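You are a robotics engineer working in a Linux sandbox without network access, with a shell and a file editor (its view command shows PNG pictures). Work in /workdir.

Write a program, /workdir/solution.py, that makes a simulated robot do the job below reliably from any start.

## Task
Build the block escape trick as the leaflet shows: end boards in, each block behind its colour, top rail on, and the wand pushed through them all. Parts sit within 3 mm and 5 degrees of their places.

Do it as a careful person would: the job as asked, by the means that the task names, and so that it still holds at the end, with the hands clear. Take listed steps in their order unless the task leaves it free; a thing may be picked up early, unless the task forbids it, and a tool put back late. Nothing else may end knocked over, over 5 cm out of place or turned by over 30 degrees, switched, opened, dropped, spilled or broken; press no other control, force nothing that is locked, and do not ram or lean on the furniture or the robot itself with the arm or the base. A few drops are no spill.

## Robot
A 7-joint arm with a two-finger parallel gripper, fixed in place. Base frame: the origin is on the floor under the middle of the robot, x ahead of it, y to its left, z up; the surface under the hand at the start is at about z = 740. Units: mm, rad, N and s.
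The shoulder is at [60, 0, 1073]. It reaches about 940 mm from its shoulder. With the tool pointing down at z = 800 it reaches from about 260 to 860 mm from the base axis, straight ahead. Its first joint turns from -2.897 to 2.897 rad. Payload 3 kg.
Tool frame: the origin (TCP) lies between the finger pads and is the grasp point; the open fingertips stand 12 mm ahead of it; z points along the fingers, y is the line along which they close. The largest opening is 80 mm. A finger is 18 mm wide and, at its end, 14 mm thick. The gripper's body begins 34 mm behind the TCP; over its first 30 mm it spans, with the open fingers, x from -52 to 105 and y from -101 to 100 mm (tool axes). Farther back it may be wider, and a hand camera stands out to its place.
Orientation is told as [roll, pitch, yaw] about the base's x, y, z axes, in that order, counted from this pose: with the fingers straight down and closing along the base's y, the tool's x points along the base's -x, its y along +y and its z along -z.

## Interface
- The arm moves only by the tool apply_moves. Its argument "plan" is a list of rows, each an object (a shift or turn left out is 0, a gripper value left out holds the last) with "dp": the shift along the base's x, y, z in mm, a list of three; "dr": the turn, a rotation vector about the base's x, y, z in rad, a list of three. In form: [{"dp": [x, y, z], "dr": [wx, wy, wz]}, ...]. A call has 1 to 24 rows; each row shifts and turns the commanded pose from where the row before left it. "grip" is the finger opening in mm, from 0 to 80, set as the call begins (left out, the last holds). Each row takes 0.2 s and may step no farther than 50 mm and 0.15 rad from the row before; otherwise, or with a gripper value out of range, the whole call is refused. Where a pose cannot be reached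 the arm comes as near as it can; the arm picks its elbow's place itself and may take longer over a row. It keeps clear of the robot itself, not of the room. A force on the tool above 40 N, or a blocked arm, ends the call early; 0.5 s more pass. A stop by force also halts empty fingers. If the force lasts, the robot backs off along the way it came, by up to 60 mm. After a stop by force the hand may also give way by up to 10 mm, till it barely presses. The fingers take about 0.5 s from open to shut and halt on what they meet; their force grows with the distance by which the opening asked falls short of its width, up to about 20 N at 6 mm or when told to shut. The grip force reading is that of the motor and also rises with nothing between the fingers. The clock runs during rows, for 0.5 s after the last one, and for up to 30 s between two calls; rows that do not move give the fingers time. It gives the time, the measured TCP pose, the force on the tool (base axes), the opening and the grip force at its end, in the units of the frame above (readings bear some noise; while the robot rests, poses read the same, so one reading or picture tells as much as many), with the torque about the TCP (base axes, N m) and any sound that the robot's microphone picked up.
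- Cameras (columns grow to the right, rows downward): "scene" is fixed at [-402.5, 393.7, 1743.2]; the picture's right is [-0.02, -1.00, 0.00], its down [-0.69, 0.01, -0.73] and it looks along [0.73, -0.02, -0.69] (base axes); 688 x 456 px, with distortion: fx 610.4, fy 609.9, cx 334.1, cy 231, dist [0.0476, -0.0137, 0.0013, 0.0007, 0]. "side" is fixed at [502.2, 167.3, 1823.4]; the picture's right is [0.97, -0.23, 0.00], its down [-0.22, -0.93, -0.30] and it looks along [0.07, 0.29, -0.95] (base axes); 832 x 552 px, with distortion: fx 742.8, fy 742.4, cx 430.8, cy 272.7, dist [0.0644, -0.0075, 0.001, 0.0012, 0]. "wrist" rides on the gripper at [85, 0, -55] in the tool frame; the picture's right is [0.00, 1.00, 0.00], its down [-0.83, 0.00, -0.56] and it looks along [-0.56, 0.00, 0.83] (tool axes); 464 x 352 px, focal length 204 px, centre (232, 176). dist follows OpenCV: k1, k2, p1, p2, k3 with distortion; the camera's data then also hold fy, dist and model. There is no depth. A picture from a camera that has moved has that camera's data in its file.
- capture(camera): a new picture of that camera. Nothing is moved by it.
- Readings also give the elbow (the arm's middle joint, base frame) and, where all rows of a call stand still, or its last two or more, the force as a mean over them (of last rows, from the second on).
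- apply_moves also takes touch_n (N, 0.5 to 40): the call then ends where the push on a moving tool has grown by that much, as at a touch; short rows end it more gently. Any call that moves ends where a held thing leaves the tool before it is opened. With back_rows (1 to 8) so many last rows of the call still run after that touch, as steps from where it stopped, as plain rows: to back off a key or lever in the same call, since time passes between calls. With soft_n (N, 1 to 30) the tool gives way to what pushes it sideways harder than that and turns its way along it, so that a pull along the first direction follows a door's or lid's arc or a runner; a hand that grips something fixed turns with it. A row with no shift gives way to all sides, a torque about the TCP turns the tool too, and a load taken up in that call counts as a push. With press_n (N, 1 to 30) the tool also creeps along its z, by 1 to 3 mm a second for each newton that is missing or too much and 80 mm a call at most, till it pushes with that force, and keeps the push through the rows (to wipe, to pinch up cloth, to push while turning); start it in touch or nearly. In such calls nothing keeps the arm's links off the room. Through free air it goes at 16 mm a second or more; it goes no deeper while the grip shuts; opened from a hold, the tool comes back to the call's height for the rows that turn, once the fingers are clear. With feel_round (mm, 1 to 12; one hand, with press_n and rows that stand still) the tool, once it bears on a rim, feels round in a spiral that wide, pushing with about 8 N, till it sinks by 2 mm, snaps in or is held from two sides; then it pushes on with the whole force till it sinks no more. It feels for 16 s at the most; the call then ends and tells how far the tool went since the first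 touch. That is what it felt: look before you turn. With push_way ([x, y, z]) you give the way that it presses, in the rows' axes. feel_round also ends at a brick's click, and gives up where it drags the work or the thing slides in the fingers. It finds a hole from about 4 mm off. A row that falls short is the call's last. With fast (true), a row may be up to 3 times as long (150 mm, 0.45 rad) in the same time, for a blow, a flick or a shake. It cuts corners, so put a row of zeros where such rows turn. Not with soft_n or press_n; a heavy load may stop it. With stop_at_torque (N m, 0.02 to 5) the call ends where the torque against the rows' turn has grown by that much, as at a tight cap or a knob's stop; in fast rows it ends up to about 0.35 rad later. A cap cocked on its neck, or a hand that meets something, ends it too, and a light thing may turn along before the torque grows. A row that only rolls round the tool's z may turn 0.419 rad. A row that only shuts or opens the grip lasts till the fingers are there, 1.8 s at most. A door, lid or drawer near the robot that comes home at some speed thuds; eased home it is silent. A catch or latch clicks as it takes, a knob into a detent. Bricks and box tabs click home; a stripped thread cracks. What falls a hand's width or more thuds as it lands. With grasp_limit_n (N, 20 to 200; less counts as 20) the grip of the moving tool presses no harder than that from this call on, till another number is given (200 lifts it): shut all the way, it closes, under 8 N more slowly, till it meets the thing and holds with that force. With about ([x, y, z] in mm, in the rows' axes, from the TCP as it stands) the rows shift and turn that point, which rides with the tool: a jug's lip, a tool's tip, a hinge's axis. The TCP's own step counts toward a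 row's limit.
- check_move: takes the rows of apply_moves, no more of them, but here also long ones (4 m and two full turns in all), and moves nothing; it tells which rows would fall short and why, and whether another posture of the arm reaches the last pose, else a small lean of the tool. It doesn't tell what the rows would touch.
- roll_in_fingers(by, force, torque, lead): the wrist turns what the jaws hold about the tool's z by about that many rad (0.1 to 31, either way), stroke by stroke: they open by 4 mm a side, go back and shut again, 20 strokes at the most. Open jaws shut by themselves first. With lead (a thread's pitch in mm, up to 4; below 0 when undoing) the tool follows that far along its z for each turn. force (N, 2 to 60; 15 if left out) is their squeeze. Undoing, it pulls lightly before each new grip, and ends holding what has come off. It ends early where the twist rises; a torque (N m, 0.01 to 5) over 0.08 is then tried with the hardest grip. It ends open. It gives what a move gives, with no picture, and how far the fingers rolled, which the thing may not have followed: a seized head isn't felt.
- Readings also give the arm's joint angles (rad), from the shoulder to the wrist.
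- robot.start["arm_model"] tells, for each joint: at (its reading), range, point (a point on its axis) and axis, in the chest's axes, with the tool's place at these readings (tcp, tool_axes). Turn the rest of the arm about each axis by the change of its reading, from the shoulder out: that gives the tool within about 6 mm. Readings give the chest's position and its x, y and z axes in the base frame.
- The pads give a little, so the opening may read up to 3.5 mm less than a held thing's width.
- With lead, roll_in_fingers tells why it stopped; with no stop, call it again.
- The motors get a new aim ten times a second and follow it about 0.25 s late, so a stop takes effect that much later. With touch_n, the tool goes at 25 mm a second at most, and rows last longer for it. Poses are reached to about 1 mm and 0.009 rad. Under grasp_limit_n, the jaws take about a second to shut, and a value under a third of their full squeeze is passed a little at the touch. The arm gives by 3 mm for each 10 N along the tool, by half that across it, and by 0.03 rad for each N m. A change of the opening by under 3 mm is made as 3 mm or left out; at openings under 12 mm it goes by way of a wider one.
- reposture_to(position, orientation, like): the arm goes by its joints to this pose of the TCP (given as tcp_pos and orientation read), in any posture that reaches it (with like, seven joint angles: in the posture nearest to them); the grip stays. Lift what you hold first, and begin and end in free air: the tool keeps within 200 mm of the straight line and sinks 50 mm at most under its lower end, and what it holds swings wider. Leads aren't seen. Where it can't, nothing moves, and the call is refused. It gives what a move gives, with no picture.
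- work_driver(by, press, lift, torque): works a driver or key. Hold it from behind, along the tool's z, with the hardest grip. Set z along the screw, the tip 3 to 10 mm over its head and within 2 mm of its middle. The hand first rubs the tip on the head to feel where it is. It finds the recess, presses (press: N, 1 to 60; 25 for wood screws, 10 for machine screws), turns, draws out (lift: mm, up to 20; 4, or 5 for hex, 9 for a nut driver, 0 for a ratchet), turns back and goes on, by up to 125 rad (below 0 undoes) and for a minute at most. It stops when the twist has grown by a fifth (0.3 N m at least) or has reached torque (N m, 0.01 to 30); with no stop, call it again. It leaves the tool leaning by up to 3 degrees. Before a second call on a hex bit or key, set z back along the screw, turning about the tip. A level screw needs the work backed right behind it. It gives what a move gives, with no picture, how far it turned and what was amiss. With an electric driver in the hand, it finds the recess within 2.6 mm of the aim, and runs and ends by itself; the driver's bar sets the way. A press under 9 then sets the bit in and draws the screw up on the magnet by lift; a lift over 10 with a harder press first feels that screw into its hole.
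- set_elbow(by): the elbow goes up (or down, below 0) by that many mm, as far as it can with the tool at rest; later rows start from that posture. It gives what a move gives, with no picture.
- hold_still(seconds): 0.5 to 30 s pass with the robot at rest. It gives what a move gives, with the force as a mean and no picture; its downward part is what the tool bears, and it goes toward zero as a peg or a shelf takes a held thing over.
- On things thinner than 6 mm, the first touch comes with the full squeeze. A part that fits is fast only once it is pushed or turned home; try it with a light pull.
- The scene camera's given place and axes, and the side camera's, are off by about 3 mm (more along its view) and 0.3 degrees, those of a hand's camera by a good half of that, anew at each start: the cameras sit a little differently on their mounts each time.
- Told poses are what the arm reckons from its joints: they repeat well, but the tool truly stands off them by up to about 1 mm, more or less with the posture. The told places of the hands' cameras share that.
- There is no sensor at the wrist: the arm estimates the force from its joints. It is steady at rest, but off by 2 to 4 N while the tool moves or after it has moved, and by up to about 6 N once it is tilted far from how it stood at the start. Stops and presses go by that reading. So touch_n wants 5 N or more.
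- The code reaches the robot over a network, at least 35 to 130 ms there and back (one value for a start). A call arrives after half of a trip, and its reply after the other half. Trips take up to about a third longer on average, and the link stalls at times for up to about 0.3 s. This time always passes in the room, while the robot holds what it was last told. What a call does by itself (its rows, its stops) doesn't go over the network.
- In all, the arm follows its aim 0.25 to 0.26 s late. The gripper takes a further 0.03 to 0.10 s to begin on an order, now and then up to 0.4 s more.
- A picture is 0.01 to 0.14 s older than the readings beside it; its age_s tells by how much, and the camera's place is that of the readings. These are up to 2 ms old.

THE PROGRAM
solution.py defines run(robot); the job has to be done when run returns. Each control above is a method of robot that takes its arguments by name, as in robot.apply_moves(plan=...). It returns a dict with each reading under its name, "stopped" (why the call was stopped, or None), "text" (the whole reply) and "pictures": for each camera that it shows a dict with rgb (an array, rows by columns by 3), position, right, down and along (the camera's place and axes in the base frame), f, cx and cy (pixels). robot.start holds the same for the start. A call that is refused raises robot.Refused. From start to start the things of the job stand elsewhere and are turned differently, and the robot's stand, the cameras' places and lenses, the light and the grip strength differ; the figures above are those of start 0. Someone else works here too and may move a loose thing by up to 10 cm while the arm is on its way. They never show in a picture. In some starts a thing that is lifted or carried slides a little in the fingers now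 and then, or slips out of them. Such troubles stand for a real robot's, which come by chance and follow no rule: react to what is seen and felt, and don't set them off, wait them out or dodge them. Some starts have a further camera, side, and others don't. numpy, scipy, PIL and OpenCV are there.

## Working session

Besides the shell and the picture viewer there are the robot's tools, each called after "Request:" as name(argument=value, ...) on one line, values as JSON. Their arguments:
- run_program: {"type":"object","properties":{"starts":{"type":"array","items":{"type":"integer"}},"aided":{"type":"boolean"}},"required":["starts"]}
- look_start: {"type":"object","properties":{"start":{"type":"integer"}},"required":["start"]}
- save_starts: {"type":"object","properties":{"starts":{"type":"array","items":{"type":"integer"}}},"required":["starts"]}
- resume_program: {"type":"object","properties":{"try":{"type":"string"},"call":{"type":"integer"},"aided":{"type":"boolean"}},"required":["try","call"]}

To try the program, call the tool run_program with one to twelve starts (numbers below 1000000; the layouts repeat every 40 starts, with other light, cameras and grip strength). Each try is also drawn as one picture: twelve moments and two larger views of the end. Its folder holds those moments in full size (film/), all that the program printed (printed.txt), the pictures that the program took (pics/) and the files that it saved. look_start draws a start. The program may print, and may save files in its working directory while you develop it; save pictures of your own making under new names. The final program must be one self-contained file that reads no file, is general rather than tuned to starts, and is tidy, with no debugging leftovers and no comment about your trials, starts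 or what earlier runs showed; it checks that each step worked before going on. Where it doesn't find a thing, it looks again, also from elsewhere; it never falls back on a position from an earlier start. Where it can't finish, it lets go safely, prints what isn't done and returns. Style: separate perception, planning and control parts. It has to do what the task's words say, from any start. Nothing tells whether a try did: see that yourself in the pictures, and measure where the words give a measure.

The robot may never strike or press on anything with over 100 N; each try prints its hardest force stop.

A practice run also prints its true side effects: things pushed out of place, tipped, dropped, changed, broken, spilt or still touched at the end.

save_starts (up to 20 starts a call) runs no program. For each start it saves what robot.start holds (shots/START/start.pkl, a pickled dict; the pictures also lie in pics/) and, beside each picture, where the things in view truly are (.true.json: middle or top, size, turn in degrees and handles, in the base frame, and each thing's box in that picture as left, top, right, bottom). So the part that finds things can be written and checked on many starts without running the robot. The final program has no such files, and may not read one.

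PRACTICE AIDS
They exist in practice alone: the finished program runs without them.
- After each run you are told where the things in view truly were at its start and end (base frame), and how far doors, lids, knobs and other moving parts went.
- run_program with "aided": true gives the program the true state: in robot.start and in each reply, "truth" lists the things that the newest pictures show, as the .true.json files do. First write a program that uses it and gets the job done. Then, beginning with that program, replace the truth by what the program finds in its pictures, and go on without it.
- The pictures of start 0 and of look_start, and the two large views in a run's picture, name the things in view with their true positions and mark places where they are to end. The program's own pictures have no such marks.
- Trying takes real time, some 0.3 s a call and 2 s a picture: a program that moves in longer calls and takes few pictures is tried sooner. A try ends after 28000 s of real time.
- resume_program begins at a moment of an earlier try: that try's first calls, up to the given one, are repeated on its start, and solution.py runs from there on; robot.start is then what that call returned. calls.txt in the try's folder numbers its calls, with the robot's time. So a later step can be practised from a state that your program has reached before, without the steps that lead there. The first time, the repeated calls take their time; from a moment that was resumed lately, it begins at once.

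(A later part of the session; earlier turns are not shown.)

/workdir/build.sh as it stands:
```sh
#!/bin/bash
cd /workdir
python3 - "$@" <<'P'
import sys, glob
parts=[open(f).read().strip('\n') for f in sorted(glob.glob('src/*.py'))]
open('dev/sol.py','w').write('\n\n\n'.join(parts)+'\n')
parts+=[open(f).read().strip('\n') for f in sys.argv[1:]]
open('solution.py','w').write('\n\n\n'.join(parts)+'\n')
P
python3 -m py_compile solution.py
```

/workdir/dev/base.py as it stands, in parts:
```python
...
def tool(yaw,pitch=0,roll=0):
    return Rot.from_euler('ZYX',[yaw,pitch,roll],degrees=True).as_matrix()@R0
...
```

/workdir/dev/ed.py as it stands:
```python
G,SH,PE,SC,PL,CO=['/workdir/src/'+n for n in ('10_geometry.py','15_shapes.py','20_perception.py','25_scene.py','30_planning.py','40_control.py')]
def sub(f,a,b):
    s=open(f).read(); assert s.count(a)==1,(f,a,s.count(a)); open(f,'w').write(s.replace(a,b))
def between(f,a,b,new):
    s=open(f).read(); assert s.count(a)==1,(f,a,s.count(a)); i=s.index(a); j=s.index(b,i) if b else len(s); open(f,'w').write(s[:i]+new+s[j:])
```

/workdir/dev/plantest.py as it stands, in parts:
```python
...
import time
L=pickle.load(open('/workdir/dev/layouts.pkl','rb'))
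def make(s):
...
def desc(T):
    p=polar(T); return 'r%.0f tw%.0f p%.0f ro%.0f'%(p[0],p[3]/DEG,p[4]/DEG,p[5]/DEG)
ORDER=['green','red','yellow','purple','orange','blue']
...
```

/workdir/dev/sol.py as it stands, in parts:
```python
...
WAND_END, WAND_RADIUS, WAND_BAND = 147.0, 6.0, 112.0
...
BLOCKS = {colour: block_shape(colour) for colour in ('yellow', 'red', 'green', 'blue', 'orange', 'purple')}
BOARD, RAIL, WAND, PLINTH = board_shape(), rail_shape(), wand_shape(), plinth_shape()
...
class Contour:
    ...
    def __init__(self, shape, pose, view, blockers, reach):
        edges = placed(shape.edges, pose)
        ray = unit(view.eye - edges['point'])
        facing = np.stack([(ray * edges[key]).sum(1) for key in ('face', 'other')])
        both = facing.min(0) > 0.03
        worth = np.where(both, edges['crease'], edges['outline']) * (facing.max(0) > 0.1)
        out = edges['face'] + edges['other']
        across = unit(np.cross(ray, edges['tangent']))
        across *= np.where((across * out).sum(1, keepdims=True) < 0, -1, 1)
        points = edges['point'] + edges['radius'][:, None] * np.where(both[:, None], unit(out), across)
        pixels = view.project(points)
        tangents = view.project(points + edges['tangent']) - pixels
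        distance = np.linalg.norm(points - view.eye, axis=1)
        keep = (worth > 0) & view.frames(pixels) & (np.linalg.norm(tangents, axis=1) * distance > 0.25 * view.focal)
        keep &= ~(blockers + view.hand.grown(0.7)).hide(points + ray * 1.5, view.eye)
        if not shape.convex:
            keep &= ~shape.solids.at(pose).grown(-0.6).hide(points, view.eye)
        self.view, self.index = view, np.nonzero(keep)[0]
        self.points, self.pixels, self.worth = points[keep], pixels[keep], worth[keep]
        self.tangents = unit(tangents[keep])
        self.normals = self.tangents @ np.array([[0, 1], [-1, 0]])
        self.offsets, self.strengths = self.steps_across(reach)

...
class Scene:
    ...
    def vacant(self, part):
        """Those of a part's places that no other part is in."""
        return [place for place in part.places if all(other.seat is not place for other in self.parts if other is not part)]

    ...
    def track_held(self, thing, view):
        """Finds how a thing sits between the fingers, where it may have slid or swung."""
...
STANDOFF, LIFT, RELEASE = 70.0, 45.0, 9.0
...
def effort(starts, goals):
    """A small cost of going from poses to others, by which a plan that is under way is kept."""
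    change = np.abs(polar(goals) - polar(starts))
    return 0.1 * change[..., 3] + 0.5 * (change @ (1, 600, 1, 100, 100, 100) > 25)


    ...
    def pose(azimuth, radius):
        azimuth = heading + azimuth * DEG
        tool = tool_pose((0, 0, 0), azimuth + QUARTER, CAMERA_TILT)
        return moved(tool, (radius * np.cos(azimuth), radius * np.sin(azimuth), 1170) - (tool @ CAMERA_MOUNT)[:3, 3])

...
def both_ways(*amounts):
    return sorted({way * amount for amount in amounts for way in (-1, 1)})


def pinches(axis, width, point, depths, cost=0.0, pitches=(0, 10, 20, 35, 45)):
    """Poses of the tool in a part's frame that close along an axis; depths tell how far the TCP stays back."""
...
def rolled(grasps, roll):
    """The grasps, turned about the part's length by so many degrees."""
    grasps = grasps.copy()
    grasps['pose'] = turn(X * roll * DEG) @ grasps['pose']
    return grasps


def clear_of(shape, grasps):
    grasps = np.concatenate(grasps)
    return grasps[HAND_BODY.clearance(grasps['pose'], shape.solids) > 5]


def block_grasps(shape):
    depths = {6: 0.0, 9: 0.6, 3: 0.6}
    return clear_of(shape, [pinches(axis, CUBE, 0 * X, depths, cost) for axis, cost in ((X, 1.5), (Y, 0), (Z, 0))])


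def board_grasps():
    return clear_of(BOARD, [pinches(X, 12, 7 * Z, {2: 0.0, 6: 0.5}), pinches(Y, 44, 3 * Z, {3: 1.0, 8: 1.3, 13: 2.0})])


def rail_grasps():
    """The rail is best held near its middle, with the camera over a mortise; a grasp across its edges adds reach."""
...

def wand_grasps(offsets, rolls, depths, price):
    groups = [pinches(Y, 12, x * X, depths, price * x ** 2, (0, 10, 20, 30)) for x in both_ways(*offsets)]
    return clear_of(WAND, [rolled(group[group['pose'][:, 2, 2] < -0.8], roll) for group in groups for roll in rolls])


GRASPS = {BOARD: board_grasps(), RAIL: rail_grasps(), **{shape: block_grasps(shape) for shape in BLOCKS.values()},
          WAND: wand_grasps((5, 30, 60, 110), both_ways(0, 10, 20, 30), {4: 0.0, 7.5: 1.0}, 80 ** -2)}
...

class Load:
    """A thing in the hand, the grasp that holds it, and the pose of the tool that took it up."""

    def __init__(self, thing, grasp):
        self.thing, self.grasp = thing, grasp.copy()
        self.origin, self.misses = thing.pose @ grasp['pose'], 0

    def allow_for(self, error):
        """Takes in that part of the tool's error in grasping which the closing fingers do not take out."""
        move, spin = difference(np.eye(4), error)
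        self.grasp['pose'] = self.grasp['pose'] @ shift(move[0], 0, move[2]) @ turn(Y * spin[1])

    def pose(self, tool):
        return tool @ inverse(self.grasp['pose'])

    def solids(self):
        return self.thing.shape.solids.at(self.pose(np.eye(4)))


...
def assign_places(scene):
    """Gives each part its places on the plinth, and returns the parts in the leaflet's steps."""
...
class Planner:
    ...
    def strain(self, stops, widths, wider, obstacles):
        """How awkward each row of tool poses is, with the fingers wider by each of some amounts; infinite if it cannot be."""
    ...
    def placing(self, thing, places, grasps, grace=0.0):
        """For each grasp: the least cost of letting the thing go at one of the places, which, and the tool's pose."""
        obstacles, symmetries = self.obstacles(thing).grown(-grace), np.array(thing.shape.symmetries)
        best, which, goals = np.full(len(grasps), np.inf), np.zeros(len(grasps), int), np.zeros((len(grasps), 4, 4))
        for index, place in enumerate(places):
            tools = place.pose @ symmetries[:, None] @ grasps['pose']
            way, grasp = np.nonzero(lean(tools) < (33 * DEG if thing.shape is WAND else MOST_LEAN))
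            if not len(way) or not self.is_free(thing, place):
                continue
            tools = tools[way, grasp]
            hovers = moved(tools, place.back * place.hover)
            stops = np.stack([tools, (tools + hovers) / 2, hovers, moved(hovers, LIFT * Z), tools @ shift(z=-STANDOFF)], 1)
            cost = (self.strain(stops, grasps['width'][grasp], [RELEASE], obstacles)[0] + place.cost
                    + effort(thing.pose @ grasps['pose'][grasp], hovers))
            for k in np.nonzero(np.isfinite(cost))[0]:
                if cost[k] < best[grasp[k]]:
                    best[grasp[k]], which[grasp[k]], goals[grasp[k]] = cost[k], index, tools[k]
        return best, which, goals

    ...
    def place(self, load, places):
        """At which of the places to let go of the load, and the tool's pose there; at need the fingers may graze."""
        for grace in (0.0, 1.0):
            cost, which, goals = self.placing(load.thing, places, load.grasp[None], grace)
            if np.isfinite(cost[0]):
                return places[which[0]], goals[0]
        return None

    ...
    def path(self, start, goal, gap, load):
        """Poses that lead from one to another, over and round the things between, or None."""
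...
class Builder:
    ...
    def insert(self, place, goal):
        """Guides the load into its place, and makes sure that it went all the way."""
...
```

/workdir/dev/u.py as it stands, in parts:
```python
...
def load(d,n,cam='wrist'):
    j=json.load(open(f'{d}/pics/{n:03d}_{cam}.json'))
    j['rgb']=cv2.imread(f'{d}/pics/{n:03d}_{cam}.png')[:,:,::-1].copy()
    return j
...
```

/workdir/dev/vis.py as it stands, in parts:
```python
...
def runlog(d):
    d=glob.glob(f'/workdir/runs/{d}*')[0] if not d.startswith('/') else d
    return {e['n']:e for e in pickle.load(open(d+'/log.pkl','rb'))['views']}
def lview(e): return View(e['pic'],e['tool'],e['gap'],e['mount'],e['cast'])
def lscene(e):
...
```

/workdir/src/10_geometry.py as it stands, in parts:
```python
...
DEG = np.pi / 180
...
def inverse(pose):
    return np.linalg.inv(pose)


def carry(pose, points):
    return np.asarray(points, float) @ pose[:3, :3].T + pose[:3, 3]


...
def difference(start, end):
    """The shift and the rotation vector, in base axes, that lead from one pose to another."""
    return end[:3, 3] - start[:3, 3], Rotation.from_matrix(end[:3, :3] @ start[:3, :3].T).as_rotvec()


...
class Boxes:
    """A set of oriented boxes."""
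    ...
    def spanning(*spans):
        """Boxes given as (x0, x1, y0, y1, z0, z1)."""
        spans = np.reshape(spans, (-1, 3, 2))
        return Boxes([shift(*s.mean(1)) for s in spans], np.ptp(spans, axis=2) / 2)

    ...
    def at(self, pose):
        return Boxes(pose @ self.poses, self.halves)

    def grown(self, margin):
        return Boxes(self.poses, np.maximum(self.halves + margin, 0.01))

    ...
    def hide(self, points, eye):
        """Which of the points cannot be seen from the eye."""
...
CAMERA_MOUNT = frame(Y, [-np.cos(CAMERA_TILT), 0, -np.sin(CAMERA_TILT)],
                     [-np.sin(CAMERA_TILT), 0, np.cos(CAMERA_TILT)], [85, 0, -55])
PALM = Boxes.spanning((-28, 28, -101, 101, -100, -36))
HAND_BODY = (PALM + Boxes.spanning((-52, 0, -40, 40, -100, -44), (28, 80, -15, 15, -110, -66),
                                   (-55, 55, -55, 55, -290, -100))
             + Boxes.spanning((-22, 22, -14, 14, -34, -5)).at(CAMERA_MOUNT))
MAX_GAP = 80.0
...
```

View /workdir/v/m.png

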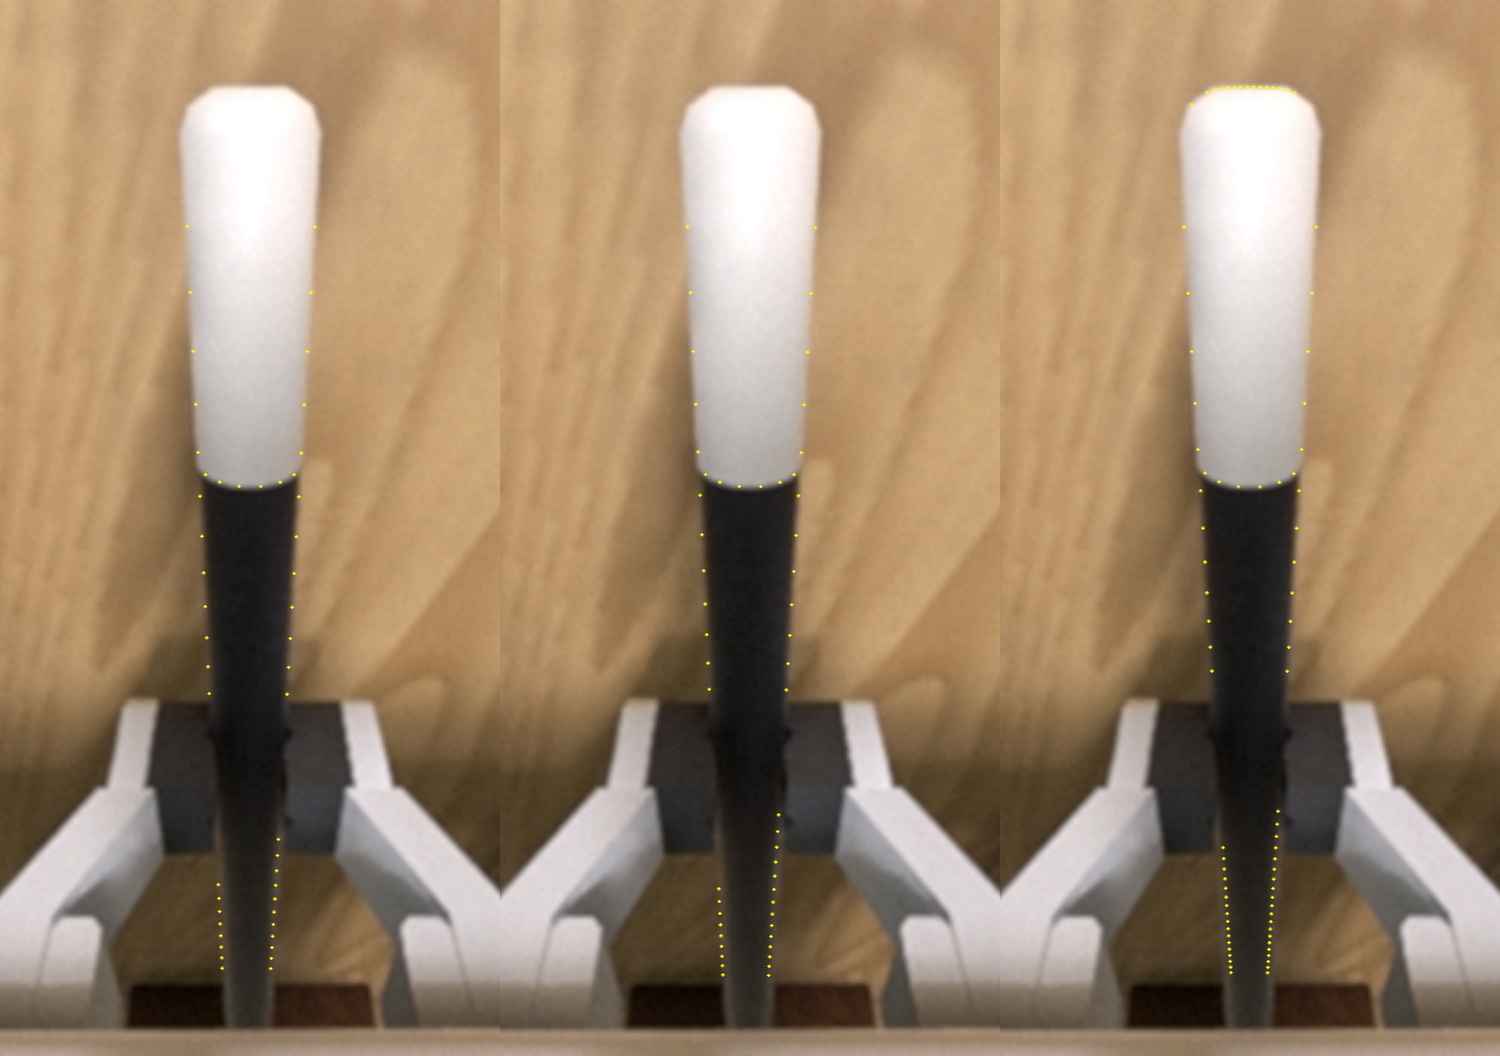

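```bash
cd /workdir && cat > /tmp/e2.py <<'E'
import sys; sys.path.insert(0,'/workdir/dev')
from ed import *
sub(PE,"* (facing.max(0) > 0.1)\n","* (facing.max(0) > np.where(edges['crease'], 0.1, 0.03))\n")
sub(G,'''PALM = Boxes.spanning((-28, 28, -101, 101, -100, -36))
HAND_BODY = (PALM + Boxes.spanning((-52, 0, -40, 40, -100, -44), (28, 80, -15, 15, -110, -66),
                                   (-55, 55, -55, 55, -290, -100))
             + Boxes.spanning((-22, 22, -14, 14, -34, -5)).at(CAMERA_MOUNT))''','''HAND_BODY = (Boxes.spanning((-28, 28, -101, 101, -100, -36), (-52, 0, -40, 40, -100, -44),
                            (28, 80, -15, 15, -110, -66), (-55, 55, -55, 55, -290, -100))
             + Boxes.spanning((-22, 22, -14, 14, -34, -5)).at(CAMERA_MOUNT))
PALM = Boxes.spanning((-28, 21, -101, 101, -100, -36))  # as the camera sees it, past its rounded edge''')
between(PL,'def wand_grasps(','GRASPS = {','''def wand_grasps(offsets, rolls, depths):
    groups = [pinches(Y, 12, x * X, depths, pitches=(0, 10, 15, 20, 30)) for x in both_ways(*offsets)]
    return clear_of(WAND, [rolled(group[group['pose'][:, 2, 2] < -0.8], roll) for group in groups for roll in rolls])


def threading_grasps():
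    """The wand is best held near its middle, and so that the camera sees its far end."""
    grasps = wand_grasps((5, 30, 60, 110), both_ways(0, 10, 20, 30), {4: 0.0, 7.5: 1.0})
    ends = [carry(inverse(pose), -np.sign(pose[0, 0]) * WAND_END * X) for pose in grasps['pose']]
    hidden = [PALM.grown(margin).hide(np.array(ends), CAMERA_MOUNT[:3, 3]) for margin in (1, 4)]
    grasps['cost'] += (grasps['pose'][:, 0, 3] / 80) ** 2 + 2.5 * hidden[0] + hidden[1]
    return grasps


''')
between(PL,'GRASPS = {','class Load:','''GRASPS = {BOARD: board_grasps(), RAIL: rail_grasps(), WAND: threading_grasps(),
          **{shape: block_grasps(shape) for shape in BLOCKS.values()}}
PUSHING_GRASPS = wand_grasps((30, 60, 90, 115, 130, 139, 143, 146), both_ways(0, 5, 10, 20), {4: 0.0, 7.5: 0.6})


''')
sub(PL,'''            cost = (self.strain(stops, grasps['width'][grasp], [RELEASE], obstacles)[0] + place.cost
                    + effort(thing.pose @ grasps['pose'][grasp], hovers))
''','''            blind = tools[:, :3, 0] @ place.back < -0.85
            cost = (self.strain(stops, grasps['width'][grasp], [RELEASE], obstacles)[0] + place.cost + 3.0 * blind
                    + effort(thing.pose @ grasps['pose'][grasp], hovers))
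''')
E
python3 /tmp/e2.py && ./build.sh dev/hook.py && cd dev && python3 t43.py 019_start95 47 48 59 && cat plantest.py
```

```text
47 grasp [-59.31   0.     8.07] gap 10.6
  d [ 0.22 -0.41 -0.2 ] [ 0.    0.22 -0.06] err [-0.92  0.53 -0.07] q 0.41 m 0.65 seen 71 spread [0.08 0.13 0.59] [0.48 0.34 0.08]
  d [ 0.24 -0.81  2.66] [0.04 1.59 0.14] err [-0.91  0.13  2.79] q 0.41 m 0.76 seen 75 spread [0.08 0.12 1.21] [0.95 0.66 0.08]
  d [ 0.69 -0.05 10.6 ] [-1.17  5.39 -0.18] err [-0.45  0.9  10.73] q 0.39 m 0.80 seen 95 spread [0.09 0.11 0.71] [3.27 1.41 0.34]
  d [ 0.73 -0.04 11.  ] [-1.08  5.57 -0.19] err [-0.42  0.91 11.13] q 0.38 m 0.80 seen 95 spread [0.09 0.11 0.73] [3.26 1.4  0.34]
  d [ 0.69 -0.05 10.55] [-1.03  5.36 -0.18] err [-0.46  0.9  10.68] q 0.39 m 0.80 seen 96 spread [0.09 0.1  0.61] [3.26 1.39 0.34]
48 grasp [-60.22   0.55  13.42] gap 10.8
  d [-0.61 -0.62 -0.04] [ 0.25 -0.74  0.94] err [-3.91 -0.38 28.95] q 0.31 m 0.25 seen 94 spread [0.18 0.15 0.57] [0.47 0.36 0.08]
  d [-4.13  1.44 -1.02] [ 0.11 -7.25 -0.93] err [-7.43  1.69 27.96] q 0.35 m 0.45 seen 78 spread [0.33 0.18 2.06] [0.99 1.05 0.19]
  d [-4.19 -0.69 -1.18] [-2.24 -9.94  0.48] err [-7.48 -0.44 27.8 ] q 0.29 m 0.44 seen 73 spread [0.45 0.41 2.43] [3.17 1.64 0.72]
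  d [-0.48  0.15 -6.4 ] [  0.54 -12.15  -0.02] err [-3.77  0.4  22.58] q 0.37 m 0.33 seen 70 spread [0.51 0.35 2.16] [2.75 1.46 0.71]
  d [ 2.48  1.37 -0.23] [-0.92 -5.79 -1.02] err [-0.82  1.62 28.75] q 0.36 m 0.36 seen 83 spread [0.35 0.19 1.88] [4.61 2.04 0.55]
59 grasp [61.25  0.    5.91] gap 10.8
  d [-0.95  0.13  1.07] [-0.08  0.09 -0.17] err [-1.02  0.04 -0.7 ] q 0.23 m 0.62 seen 113 spread [0.09 0.09 0.24] [0.45 0.23 0.05]
  d [-0.94  0.14  1.21] [-0.11  0.12 -0.17] err [-1.02  0.05 -0.55] q 0.22 m 0.62 seen 113 spread [0.09 0.1  0.25] [0.87 0.4  0.05]
  d [-0.94  0.13  1.24] [-0.74  0.13 -0.06] err [-1.01  0.04 -0.52] q 0.24 m 0.62 seen 113 spread [0.09 0.1  0.25] [2.27 1.02 0.05]
  d [0.34 0.96 6.56] [-2.2   2.89 -0.15] err [0.27 0.87 4.8 ] q 0.28 m 0.55 seen 105 spread [0.1  0.11 0.26] [1.87 0.83 0.12]
  d [0.85 0.37 8.55] [-1.18  3.87 -0.05] err [0.78 0.28 6.78] q 0.26 m 0.52 seen 103 spread [0.1  0.11 0.33] [1.8  0.81 0.14]
from vis import *
import time
L=pickle.load(open('/workdir/dev/layouts.pkl','rb'))
def make(s):
    T,st=L[s]; sc=Scene()
    m={'weighted plinth':sc.plinth,'block tray':sc.block_tray,'wand tray':sc.wand_tray,'washing basket':sc.basket,'block escape leaflet':sc.leaflet,'end board0':sc.boards[0],'end board1':sc.boards[1],'top rail':sc.rail,'black wand':sc.wand,**{c+' block':t for c,t in sc.blocks.items()}}
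    for n,t in m.items():
        if n in T: t.pose=T[n].copy()
    home=tool_pose(st['tcp_pos'],*st['orientation'][::-1])
    chest=frame(*st['chest axes'],st['chest position'])
    sc.leaflet.pose[2,3]=TABLE
    sc.bare_table=lambda places,radius: np.ones(len(places),bool)
    return sc,Planner(sc,Reach(st['arm_model'],chest,home)),home
def desc(T):
    p=polar(T); return 'r%.0f tw%.0f p%.0f ro%.0f'%(p[0],p[3]/DEG,p[4]/DEG,p[5]/DEG)
ORDER=['green','red','yellow','purple','orange','blue']
def sim(s,setup=None):
    sc,pl,hand=make(s); out=[]
    sc.dots=ORDER
    steps=assign_places(sc)
    if setup: setup(sc)
    def move(t,hand,direct=True):
        t0=time.process_time()
        g=pl.grasp(t,hand,direct)
        if g is None: return None
        grasp,gap=g; tool=t.pose@grasp['pose']
        p1=pl.path(hand,tool@shift(z=-STANDOFF),gap,None)
        load=Load(t,grasp)
        pp=pl.place(load,t.places) if direct else None; spare=pp is None
        if spare: pp=pl.place(load,[pl.spare_place(t,grasp[None],0)[0]])
        place,goal=pp
        p2=pl.path(moved(tool,45*Z),moved(goal,place.back*place.hover),grasp['width'],load)
        t.pose=place.pose; t.seat=None if spare else place
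        out.append(f"  {t.name:13s} {'SPARE' if spare else ''} w{grasp['width']:.0f} gap{gap:.0f} at{grasp['pose'][:3,3].round()} pick {desc(tool)} place {desc(goal)} {place.local[0,3]:.0f} paths {None if p1 is None else len(p1)} {None if p2 is None else len(p2)} t={time.process_time()-t0:.1f}")
        return goal@shift(z=-STANDOFF)
    for step in steps:
        step=[t for t in step if t.seat is None]
        while step:
            t=step[0] if len(step)==1 else next((t for t in step if pl.grasp(t,hand,indirect=False)),step[0])
            step.remove(t)
            for k in range(4):
                h=move(t,hand)
                if h is None:
                    o=pl.hindrance(t,hand)
                    if o is None: out.append(f'  {t.name}: NO GRASP'); t.seat=t.places[0]; t.pose=t.seat.pose; break
                    out.append('  HINDRANCE '+o.name); h=move(o,hand,False)
                hand=h
                if t.seat: break
            else: out.append('  LOOP '+t.name)
    t=sc.wand; t.pose=moved(t.pose,-2*Z)
    for k in range(5):
        r=pl.stroke(t,hand)
        if r is None: out.append('  wand NO STROKE'); break
        grasp,gap,sh=r; tool=t.pose@grasp['pose']; p1=pl.path(hand,tool@shift(z=-STANDOFF),gap,None)
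        t.pose=moved(t.pose,sh); hand=moved(tool,sh)@shift(z=-STANDOFF); o=(inverse(sc.plinth.pose)@t.pose)[0,3]
        out.append(f"     wand stroke gap{gap:.0f} at{grasp['pose'][:3,3].round()} {desc(tool)} to {o:.0f} path {None if p1 is None else len(p1)}")
        if abs(o)<0.5: break
    return out
if __name__=='__main__':
    for s in map(int,sys.argv[1:]):
        print(s); print('\n'.join(sim(s)),flush=True)
```

```bash
cd /workdir/dev && cat > t44.py <<'E'
from vis import *
N=np.linalg.norm; S=[]
for d in sorted(glob.glob(f'/workdir/runs/0[12]*/log.pkl')):
    run=d.split('/')[-2]
    try: L=runlog(run)
    except Exception: continue
    for n,e in L.items():
        if not e['load'] or e['load'][0]!='wand' or e['gap']<5: continue
        T=[q for q in e['truth'] if q['name']=='black wand']
        if T: S.append((run,n,e,T[0]))
pickle.dump(S,open('wandheld.pkl','wb')); print(len(S))
E
python3 t44.py; cat > t45.py <<'E'
from vis import *
N=np.linalg.norm
for run,n,e,T in pickle.load(open('wandheld.pkl','rb')):
    sc=lscene(e); t=sc.held; v=lview(e); axes=v.tool[:3,:3]; P=t.pose
    g=e['load'][1]; far=carry(inverse(g),-np.sign(g[0,0])*147*X)
    ok=sc.track_held(t,v); Q=t.pose
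    tip=lambda P: carry(inverse(v.tool)@P,-np.sign(g[0,0])*147*X)
    print(run,n,ok,'far %.0f slope %.2f'%(far[0],(far[2]+55)/(85-far[0])),'prior',((P[:3,3]-T['centre'])@axes).round(1),'post',((Q[:3,3]-T['centre'])@axes).round(1),'swing %.1f'%(difference(P,Q)[1]@axes[:,1]/DEG))
E
python3 t45.py
```

```text
136
011_start0 53 True far -177 slope 0.22 prior [-0.2 -0.1  0.9] post [ 0.3 -0.1  0.9] swing 0.4
011_start0 54 True far -177 slope 0.22 prior [-0.4  0.7  0.1] post [0.2 0.2 0.5] swing 0.0
011_start0 55 True far -177 slope 0.22 prior [-0.1 -0.1  0.7] post [ 0.5 -0.2  0.7] swing 0.1
011_start0 56 True far -177 slope 0.22 prior [-0.8 -0.6  0.6] post [ 0.2 -0.5  0.4] swing 0.0
011_start0 57 True far -177 slope 0.22 prior [-0.9 -0.3  0.2] post [-0.1 -0.1 -0.1] swing -0.1
011_start0 58 True far -177 slope 0.22 prior [-0.3  0.4  0.4] post [ 0.  -0.1  0.4] swing 0.2
011_start0 59 True far -177 slope 0.22 prior [-0.2  0.3 -0.3] post [ 0.5  0.1 -0.3] swing 0.2
011_start0 60 True far -177 slope 0.22 prior [-0.6  0.   0.6] post [ 0.2 -0.2  0.9] swing 0.2
011_start0 61 True far -177 slope 0.22 prior [-0.7 -0.6  0.1] post [0.1 0.1 0.1] swing 0.4
011_start0 62 True far -177 slope 0.22 prior [-0.9  0.4 -0.2] post [-0.3  0.2  0.1] swing 0.1
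011_start0 63 True far -177 slope 0.22 prior [-0.3 -0.6  0.3] post [ 0.6 -0.5  0.1] swing 0.0
011_start0 64 True far -177 slope 0.22 prior [-0.9  0.7 -0. ] post [-0.4  0.4  0.1] swing 0.4
011_start0 65 True far -177 slope 0.22 prior [-1.4  0.2  0.8] post [-0.1 -0.   0.8] swing 0.3
011_start0 66 True far -177 slope 0.22 prior [-0.4  0.5 -0.1] post [0.1 0.  0.1] swing 0.2
011_start0 67 True far -177 slope 0.22 prior [-0.8  0.  -0.2] post [-0.   0.3 -0.3] swing 0.1
011_start0 68 True far -177 slope 0.22 prior [-0.7 -0.6  0.7] post [-0.2 -0.9  0.5] swing 0.1
011_start0 69 True far -177 slope 0.22 prior [-0.6 -0.6  0.5] post [ 0.4 -0.5  0.5] swing 0.1
011_start0 70 True far -177 slope 0.22 prior [-1.3 -0.1  0.1] post [-0.6 -0.1  0.4] swing 0.3
011_start0 71 True far -177 slope 0.22 prior [-0.7  0.4 -0.4] post [-0.1  0.4 -0.1] swing 0.2
011_start0 72 True far -177 slope 0.22 prior [-0.6 -0.  -0.4] post [-0.2 -0.3 -0.1] swing 0.2
011_start0 73 True far -177 slope 0.22 prior [-0.3  0.4 -0.2] post [ 0.4  0.3 -0.4] swing 0.2
011_start0 74 True far -177 slope 0.22 prior [-0.6  0.1 -0.7] post [-0.1 -0.3 -0.4] swing 0.2
011_start0 75 True far -177 slope 0.22 prior [-0.5 -0.1 -0.4] post [ 0.5 -0.2 -0.2] swing 0.2
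011_start0 76 True far -177 slope 0.22 prior [-0.9 -0.4  0. ] post [-0.3 -0.5  0.2] swing 0.3
011_start0 77 True far -177 slope 0.22 prior [-0.2  0.  -0.4] post [ 0.3 -0.2 -0.3] swing 0.1
011_start0 78 True far -177 slope 0.22 prior [-1.  -0.4 -0.9] post [-0.3 -0.6 -0.5] swing 0.1
011_start0 79 True far -177 slope 0.22 prior [-0.7 -0.4  0.1] post [-0.  -0.7  0.4] swing 0.2
011_start0 80 True far -177 slope 0.22 prior [-0.7  0.  -0.7] post [ 0.1 -0.2 -0.6] swing 0.2
011_start0 81 True far -177 slope 0.22 prior [-1.1 -0.2 -0.2] post [-0.2 -0.1 -0.3] swing 0.1
011_start0 82 True far -177 slope 0.22 prior [-0.8  0.4 -0.6] post [ 0.   0.2 -0.6] swing 0.2
011_start0 83 True far -177 slope 0.22 prior [-0.6 -0.5  0.2] post [-0.1 -0.5  0. ] swing 0.1
011_start0 84 True far -177 slope 0.22 prior [-0.7  0.7  0.2] post [0.1 0.1 0.6] swing 0.2
011_start0 85 True far -177 slope 0.22 prior [-0.5  0.3 -0.2] post [-0.3 -0.1 -0.1] swing 0.2
011_start5 51 True far -86 slope 0.34 prior [ 0.9 -0.7  0.8] post [ 1.1 -0.1  0.5] swing -0.1
011_start5 52 True far -86 slope 0.34 prior [ 0.3 -1.  -0. ] post [ 0.5 -0.8 -0.1] swing -0.2
012_start14 108 True far -142 slope 0.26 prior [2.2 0.3 0.4] post [ 2.2 -0.4  0.4] swing 0.4
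012_start14 109 True far -142 slope 0.26 prior [1.7 0.4 0.2] post [1.7 0.6 0.2] swing 0.2
012_start14 110 True far -142 slope 0.26 prior [ 1.8 -0.1  0.5] post [ 1.7 -0.1  0.4] swing 0.1
012_start14 111 True far -142 slope 0.26 prior [1.5 0.8 0. ] post [1.5 1.1 0.3] swing 0.1
012_start14 112 True far -142 slope 0.26 prior [ 0.9 -0.6  0.4] post [ 0.9 -0.5  0.5] swing 0.3
012_start14 113 True far -142 slope 0.26 prior [1.3 0.8 0.1] post [1.4 1.2 0.2] swing 0.3
012_start14 114 True far -142 slope 0.26 prior [ 0.7 -0.8  0. ] post [ 0.7 -1.   0.1] swing 0.4
012_start14 115 True far -142 slope 0.26 prior [2.  0.7 0.2] post [2.1 1.1 0.3] swing 0.0
012_start14 116 True far -142 slope 0.26 prior [ 0.9 -0.6  0.3] post [ 0.9 -0.6  0.4] swing 0.4
012_start14 117 True far -142 slope 0.26 prior [ 1.4  0.4 -0.3] post [ 1.5  0.7 -0.1] swing 0.4
012_start14 118 True far -142 slope 0.26 prior [ 0.9 -0.5  0.3] post [ 0.9 -0.7  0.3] swing 0.4
012_start14 119 True far -142 slope 0.26 prior [1.7 0.9 0.2] post [1.8 0.9 0.4] swing 0.3
012_start14 120 True far -142 slope 0.26 prior [ 1.  -0.8  0.3] post [ 0.9 -0.6  0.5] swing 0.3
012_start14 121 True far -142 slope 0.26 prior [1.2 0.6 0.4] post [1.2 1.  0.6] swing 0.4
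012_start14 122 True far -142 slope 0.26 prior [ 1.1 -0.5  0.8] post [ 1.1 -0.3  0.7] swing 0.5
012_start14 123 True far -142 slope 0.26 prior [1.  0.4 0.3] post [1.2 0.9 0.6] swing 0.4
012_start14 124 True far -142 slope 0.26 prior [ 0.5  0.  -0. ] post [ 0.5  0.2 -0. ] swing 0.4
012_start14 125 True far -142 slope 0.26 prior [0.6 0.4 0.6] post [0.7 1.  0.7] swing 0.4
012_start14 126 True far -142 slope 0.26 prior [ 0.5 -0.6  0.2] post [ 0.5 -0.6  0.3] swing 0.5
012_start14 127 True far -142 slope 0.26 prior [1.5 0.9 0.5] post [1.5 1.4 0.5] swing 0.2
012_start14 128 True far -142 slope 0.26 prior [ 0.8 -0.8  0.4] post [ 0.7 -0.6  0.4] swing 0.5
012_start14 129 True far -142 slope 0.26 prior [1.6 0.8 0.3] post [1.7 0.7 0.5] swing 0.5
012_start14 130 True far -142 slope 0.26 prior [1.  0.  0.5] post [ 1.  -0.2  0.5] swing 0.5
012_start14 131 True far -142 slope 0.26 prior [ 0.8  0.2 -0.3] post [0.9 0.3 0.1] swing 0.3
012_start14 132 True far -142 slope 0.26 prior [ 0.5 -0.6 -0. ] post [ 0.4 -0.6 -0.1] swing 0.3
012_start14 133 True far -142 slope 0.26 prior [ 0.6  0.6 -0. ] post [0.6 0.8 0.2] swing 0.6
012_start14 134 True far -142 slope 0.26 prior [0.6 0.1 0.2] post [ 0.6 -0.2  0.3] swing 0.5
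012_start14 135 True far -142 slope 0.26 prior [ 0.5  0.2 -0.1] post [0.6 0.2 0.1] swing 0.5
012_start14 136 True far -142 slope 0.26 prior [ 0.2 -0.2  0.4] post [ 0.2 -0.2  0.5] swing 0.6
012_start14 137 True far -142 slope 0.26 prior [ 0.6  0.6 -0.5] post [ 0.8  0.9 -0.3] swing 0.7
012_start14 138 True far -142 slope 0.26 prior [ 0.2 -0.6  0.7] post [ 0.2 -0.5  0.7] swing 0.5
012_start14 139 True far -142 slope 0.26 prior [ 0.3  1.  -0.6] post [ 0.4  1.1 -0.2] swing 0.6
012_start23 60 True far -151 slope 0.25 prior [0.8 0.4 0.2] post [0.8 0.1 0.3] swing -0.1
012_start23 61 True far -151 slope 0.25 prior [0.2 0.2 0.9] post [0.2 0.2 0.9] swing 0.6
012_start23 62 True far -151 slope 0.25 prior [ 0.4 -0.   0.4] post [ 0.4 -0.3  0.4] swing 0.1
012_start23 63 True far -151 slope 0.25 prior [-0.1  0.3  0.3] post [-0.1 -0.   0.3] swing 0.6
012_start23 64 True far -151 slope 0.25 prior [-0.2  0.4  0.6] post [-0.2 -0.1  0.7] swing 0.1
012_start23 65 True far -151 slope 0.25 prior [ 0.3 -0.7  0.9] post [ 0.3 -0.6  0.9] swing 0.5
012_start23 66 True far -151 slope 0.25 prior [0.6 0.4 0.9] post [ 0.6 -0.2  0.9] swing 0.1
012_start23 67 True far -151 slope 0.25 prior [-0.5  0.1 -0.1] post [-0.5  0.2  1.2] swing 1.9
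012_start23 68 True far -151 slope 0.25 prior [0.2 0.3 0.8] post [0.2 0.1 0.9] swing 0.0
012_start23 69 True far -151 slope 0.25 prior [-0.3  0.4 -0.2] post [-0.3  0.2 -0.4] swing 0.3
012_start23 70 True far -151 slope 0.25 prior [-0.2 -0.1 -0. ] post [-0.2 -0.7  0.1] swing 0.0
012_start23 71 True far -151 slope 0.25 prior [0.2 0.2 0.1] post [0.2 0.2 0.1] swing 0.5
012_start23 72 True far -151 slope 0.25 prior [0.  0.2 0.7] post [ 0.  -0.1  0.8] swing 0.1
012_start23 73 True far -151 slope 0.25 prior [-0.1 -0.4  0.6] post [-0.  -0.5  1.9] swing 2.0
012_start23 74 True far -151 slope 0.25 prior [-0.3  0.1  0.8] post [-0.3 -0.4  0.8] swing 0.1
012_start23 75 True far -151 slope 0.25 prior [0.4 0.2 0.4] post [ 0.5 -0.2  1.6] swing 2.1
012_start23 76 True far -151 slope 0.25 prior [-0.1 -0.3  0.8] post [-0.1 -0.4  0.7] swing 0.2
012_start23 77 True far -151 slope 0.25 prior [ 0.1 -0.2  0.3] post [ 0.1 -0.2  0.3] swing 0.6
012_start23 78 True far -151 slope 0.25 prior [-0.   0.8  0.4] post [ 0.  -0.2  0.6] swing 0.3
012_start23 79 True far -151 slope 0.25 prior [-0.7  0.1  0.1] post [-0.7  0.   0. ] swing 0.8
012_start23 80 True far -151 slope 0.25 prior [-0.4  0.6 -0.1] post [-0.4  0.1 -0. ] swing 0.3
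012_start23 81 True far -151 slope 0.25 prior [-0.9  0.4  0.1] post [-0.9  0.3  0.1] swing 0.8
012_start23 82 True far -151 slope 0.25 prior [0.2 0.3 0.1] post [0.2 0.  0.1] swing 0.3
012_start23 83 True far -151 slope 0.25 prior [-0.4  0.2 -0.1] post [-0.4  0.3 -0. ] swing 0.7
012_start23 84 True far -151 slope 0.25 prior [-1.7 -0.   0.9] post [-1.7 -0.5  0.9] swing 0.3
012_start23 85 True far -151 slope 0.25 prior [-0.1 -0.1  0.1] post [-0.1 -0.3  0.1] swing 0.8
012_start23 86 True far -151 slope 0.25 prior [-0.8 -0.1  0. ] post [-0.8 -0.4  0. ] swing 0.3
012_start23 87 True far -151 slope 0.25 prior [-0.5  0.3 -0.1] post [-0.5  0.3 -0.4] swing 0.4
012_start23 88 True far -151 slope 0.25 prior [-0.3 -0.5  0. ] post [-0.3 -0.8  0. ] swing 0.3
012_start23 89 True far -151 slope 0.25 prior [-0.1  0.1  0.5] post [-0.1 -0.1  0.2] swing 0.5
012_start23 90 True far -151 slope 0.25 prior [-0.7 -0.   0.5] post [-0.7 -0.   0.2] swing 0.3
012_start23 91 True far -151 slope 0.25 prior [-0.3  0.4  0.1] post [-0.3  0.   0.1] swing 0.7
014_start14 58 True far -143 slope 0.24 prior [ 0.3 -0.3  0.6] post [ 0.3 -0.6 -0.1] swing -0.2
014_start22 55 True far -140 slope 0.15 prior [2.1 0.1 0.2] post [2.  0.2 0.6] swing -0.1
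014_start22 56 True far -140 slope 0.15 prior [2.2 0.2 0.8] post [2.2 0.3 1. ] swing 0.2
014_start23 44 True far -117 slope 0.29 prior [-0.1 -0.1  1.3] post [-0. -0.  1.] swing -0.3
014_start45 47 True far -87 slope 0.35 prior [-0.7  0.2  0.3] post [-0.8  0.1  0.6] swing -0.3
015_start106 56 True far -150 slope 0.37 prior [-0.7 -0.4  1.1] post [-0.2 -0.9  2. ] swing 0.0
015_start108 44 True far -118 slope 0.28 prior [-0.7  0.2  1.1] post [-0.7 -0.6  0.4] swing -0.3
015_start115 41 True far -151 slope 0.25 prior [0.2 0.6 0.6] post [0.3 0.2 3.1] swing 0.9
015_start117 52 True far -207 slope 0.21 prior [ 1.1 -0.2 -0.1] post [ 0.7 -0.3 -0.1] swing -0.1
015_start80 55 True far -175 slope 0.23 prior [-0.3  0.4  0.3] post [-0.6 -0.2  0.4] swing -0.1
015_start89 51 True far -206 slope 0.21 prior [ 0.7 -0.7  0.7] post [ 0.7 -1.   3.3] swing 1.3
015_start91 58 True far -87 slope 0.34 prior [ 0.2 -0.3 -1.5] post [ 0.3 -0.1 -0.6] swing -0.2
015_start91 59 True far -104 slope 0.35 prior [-16.7  -0.6   2. ] post [-17.   -0.3   1.3] swing -0.9
017_start108 48 True far -117 slope 0.31 prior [-0.4  0.   1.3] post [-0.3 -0.6  0.7] swing -0.2
017_start81 46 True far -86 slope 0.36 prior [ 1.2  0.3 -0.1] post [1.1 0.  0.1] swing -0.1
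017_start82 48 True far -207 slope 0.22 prior [0.1 0.1 0.4] post [0.3 0.2 0.2] swing 0.0
017_start83 43 True far -178 slope 0.24 prior [0.8 0.1 0.6] post [0.1 0.7 0.8] swing 0.1
017_start84 41 True far -207 slope 0.22 prior [-0.7 -1.2  1.9] post [-0.2 -1.3  1.7] swing 0.7
017_start86 49 True far -88 slope 0.36 prior [-1.   0.7 -5.5] post [-0.6  0.5  0.5] swing -4.2
017_start87 44 True far -87 slope 0.37 prior [ 0.5 -0.6  0.8] post [ 0.4 -1.   0.8] swing -0.2
018_start85 47 True far -87 slope 0.36 prior [ 0.3 -0.2 -4.1] post [ 1.4 -0.3 -1.2] swing -3.2
018_start88 41 True far -178 slope 0.24 prior [ 0.1  0.4 -0.1] post [0.4 0.1 0.1] swing -0.4
018_start89 56 True far -207 slope 0.20 prior [0.2 0.5 0. ] post [ 0.6 -0.1  2.8] swing 1.3
018_start90 81 True far -207 slope 0.22 prior [-0.4 -1.4  0.4] post [-1.1 -1.1  0.6] swing -0.2
018_start92 48 True far -87 slope 0.36 prior [-0.5  0.  -0.3] post [-0.3  0.4  0.3] swing -0.2
018_start93 41 True far -87 slope 0.37 prior [0.  0.1 1.2] post [-0.   0.   1.3] swing -0.2
018_start94 55 True far -142 slope 0.25 prior [0.4 0.  0.3] post [ 0.4 -0.3  0.1] swing -0.2
019_start100 43 True far -207 slope 0.22 prior [ 0.4 -0.   0.3] post [-0.2  0.3  0.3] swing 0.2
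019_start100 44 True far -208 slope 0.22 prior [-0.7  0.5 -0.4] post [-0.3  0.4 -0.2] swing 0.0
019_start94 49 True far -152 slope 0.26 prior [-0.9  0.2 -0.7] post [-0.9 -0.1 -0.3] swing -0.4
019_start95 47 True far -206 slope 0.22 prior [-1.1  0.9  0.1] post [-0.9  0.1  2.8] swing 1.6
019_start95 48 True far -205 slope 0.31 prior [-3.3  0.2 29. ] post [-7.4  1.7 28. ] swing -7.2
019_start95 59 True far -204 slope 0.33 prior [-0.1 -0.1 -1.8] post [-1.   0.  -0.7] swing 0.1
019_start96 45 True far -207 slope 0.21 prior [ 0.1 -0.4  0.2] post [-0.4 -0.1  0.3] swing 0.2
019_start97 43 True far -151 slope 0.26 prior [-0.7  0.4  0.2] post [-0.7  0.3  0.2] swing -0.4
019_start98 45 True far -87 slope 0.37 prior [-0.1  0.5  0.5] post [-0.1  0.9  0.8] swing -0.2
019_start99 41 True far -87 slope 0.36 prior [1.1 0.5 0.2] post [1.1 0.6 0.6] swing 0.1
```

```bash
cd /workdir/dev && cat > t46.py <<'E'
from plantest import *
for s in map(int,sys.argv[1:]) if len(sys.argv)>1 else range(40):
    sc,pl,hand=make(s); sc.dots=ORDER; steps=assign_places(sc)
    for p in sc.parts[:-1]:
        p.seat=sc.vacant(p)[0]; p.pose=p.seat.pose
    t=sc.wand; t0=time.process_time(); g=pl.grasp(t,hand)
    grasp,gap=g; load=Load(t,grasp); pp=pl.place(load,t.places); G=grasp['pose']; far=carry(inverse(G),-np.sign(G[0,0])*147*X)
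    if pp is None: print(s,'SPARE'); continue
    place,goal=pp
    print(s,'far %.0f slope %.2f'%(far[0],(far[2]+55)/(85-far[0])),'BLIND' if goal[:3,0]@place.back<0 else '','pick',desc(t.pose@G),'place',desc(goal),'%.0f'%place.local[0,3],'t%.1f'%(time.process_time()-t0),flush=True)
E
python3 t46.py
```

```text
0 far -147 slope 0.42  pick r823 tw-68 p-15 ro10 place r432 tw19 p-15 ro10 153 t1.0
1 far -200 slope 0.41  pick r702 tw113 p-15 ro10 place r477 tw96 p-15 ro0 -93 t1.6
2 far -200 slope 0.41  pick r731 tw119 p-15 ro0 place r526 tw115 p-15 ro0 93 t1.6
3 far -140 slope 0.39  pick r762 tw-67 p-10 ro0 place r488 tw-18 p-10 ro-10 -153 t0.7
4 far -140 slope 0.39  pick r736 tw-71 p-10 ro0 place r419 tw-46 p-10 ro-10 -153 t0.7
5 far -200 slope 0.41  pick r678 tw108 p-15 ro10 place r492 tw103 p-15 ro-0 -93 t1.0
6 far -204 slope 0.34  pick r708 tw-78 p-10 ro-10 place r513 tw-81 p-10 ro-10 93 t1.4
7 far -200 slope 0.41  pick r749 tw122 p-15 ro0 place r583 tw116 p-15 ro0 -93 t1.5
8 far -140 slope 0.39  pick r741 tw121 p-10 ro0 place r431 tw36 p-10 ro10 153 t0.8
9 far -200 slope 0.41  pick r736 tw108 p-15 ro0 place r573 tw102 p-15 ro0 93 t1.2
10 far -200 slope 0.41  pick r767 tw-79 p-15 ro0 place r554 tw-36 p-15 ro-10 93 t0.8
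11 far -200 slope 0.41  pick r771 tw105 p-15 ro0 place r667 tw108 p-15 ro0 93 t1.3
12 far -140 slope 0.39  pick r775 tw-59 p-10 ro-10 place r680 tw121 p-10 ro-0 153 t0.9
13 far -204 slope 0.34  pick r716 tw-73 p-10 ro0 place r427 tw-53 p-10 ro-10 93 t0.7
14 far -115 slope 0.41  pick r758 tw-56 p-10 ro0 place r364 tw16 p-9 ro30 -183 t0.5
15 far -140 slope 0.39  pick r789 tw-74 p-10 ro0 place r558 tw-81 p-10 ro-10 153 t1.3
16 far -140 slope 0.39  pick r663 tw-72 p-10 ro0 place r406 tw-47 p-10 ro-10 153 t0.7
17 far -115 slope 0.41  pick r738 tw-65 p-10 ro0 place r408 tw-21 p-10 ro-10 -183 t0.6
18 far -200 slope 0.41  pick r682 tw109 p-15 ro10 place r461 tw98 p-15 ro0 93 t1.1
19 far -140 slope 0.39  pick r723 tw-77 p-10 ro0 place r465 tw-49 p-10 ro0 -153 t0.7
20 far -200 slope 0.41  pick r772 tw-76 p-15 ro0 place r484 tw-44 p-15 ro-10 -93 t0.7
21 far -200 slope 0.41  pick r706 tw-80 p-15 ro-10 place r559 tw93 p-15 ro-0 93 t0.7
22 far -140 slope 0.39  pick r832 tw-69 p-9 ro20 place r584 tw-77 p-10 ro0 -153 t0.8
23 far -115 slope 0.40  pick r736 tw-70 p-10 ro-10 place r397 tw-3 p-10 ro10 183 t0.5
24 far -200 slope 0.41  pick r739 tw-69 p-15 ro-10 place r600 tw103 p-15 ro-0 93 t1.1
25 far -200 slope 0.41  pick r684 tw109 p-15 ro10 place r483 tw99 p-15 ro0 -93 t1.2
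26 far -147 slope 0.42  pick r817 tw-67 p-15 ro10 place r451 tw6 p-15 ro10 153 t0.8
27 far -200 slope 0.41  pick r749 tw122 p-15 ro0 place r424 tw82 p-15 ro0 93 t1.1
28 far -115 slope 0.41  pick r669 tw-71 p-10 ro0 place r357 tw12 p-9 ro30 -183 t0.5
29 far -200 slope 0.41  pick r762 tw-82 p-15 ro0 place r586 tw89 p-15 ro0 93 t1.6
30 far -200 slope 0.41  pick r756 tw-65 p-15 ro-10 place r474 tw76 p-15 ro-0 93 t1.1
31 far -200 slope 0.41  pick r682 tw109 p-15 ro10 place r477 tw93 p-15 ro0 -93 t1.1
32 far -140 slope 0.39  pick r782 tw-63 p-10 ro0 place r550 tw-90 p-10 ro-10 153 t1.1
33 far -200 slope 0.41  pick r686 tw111 p-15 ro10 place r494 tw107 p-15 ro-0 93 t1.2
34 far -140 slope 0.39  pick r758 tw-53 p-10 ro0 place r391 tw-55 p-10 ro-10 153 t1.2
35 far -115 slope 0.41  pick r713 tw-60 p-10 ro0 place r322 tw-27 p-9 ro-30 183 t0.4
36 far -204 slope 0.34  pick r707 tw-76 p-10 ro0 place r448 tw-42 p-10 ro-10 93 t0.7
37 far -200 slope 0.41  pick r678 tw-66 p-15 ro-10 place r530 tw115 p-15 ro-0 93 t0.6
38 far -115 slope 0.41  pick r772 tw-65 p-10 ro0 place r413 tw-25 p-10 ro-10 183 t0.6
39 far -204 slope 0.34  pick r719 tw118 p-10 ro0 place r562 tw219 p-10 ro10 93 t1.0
```

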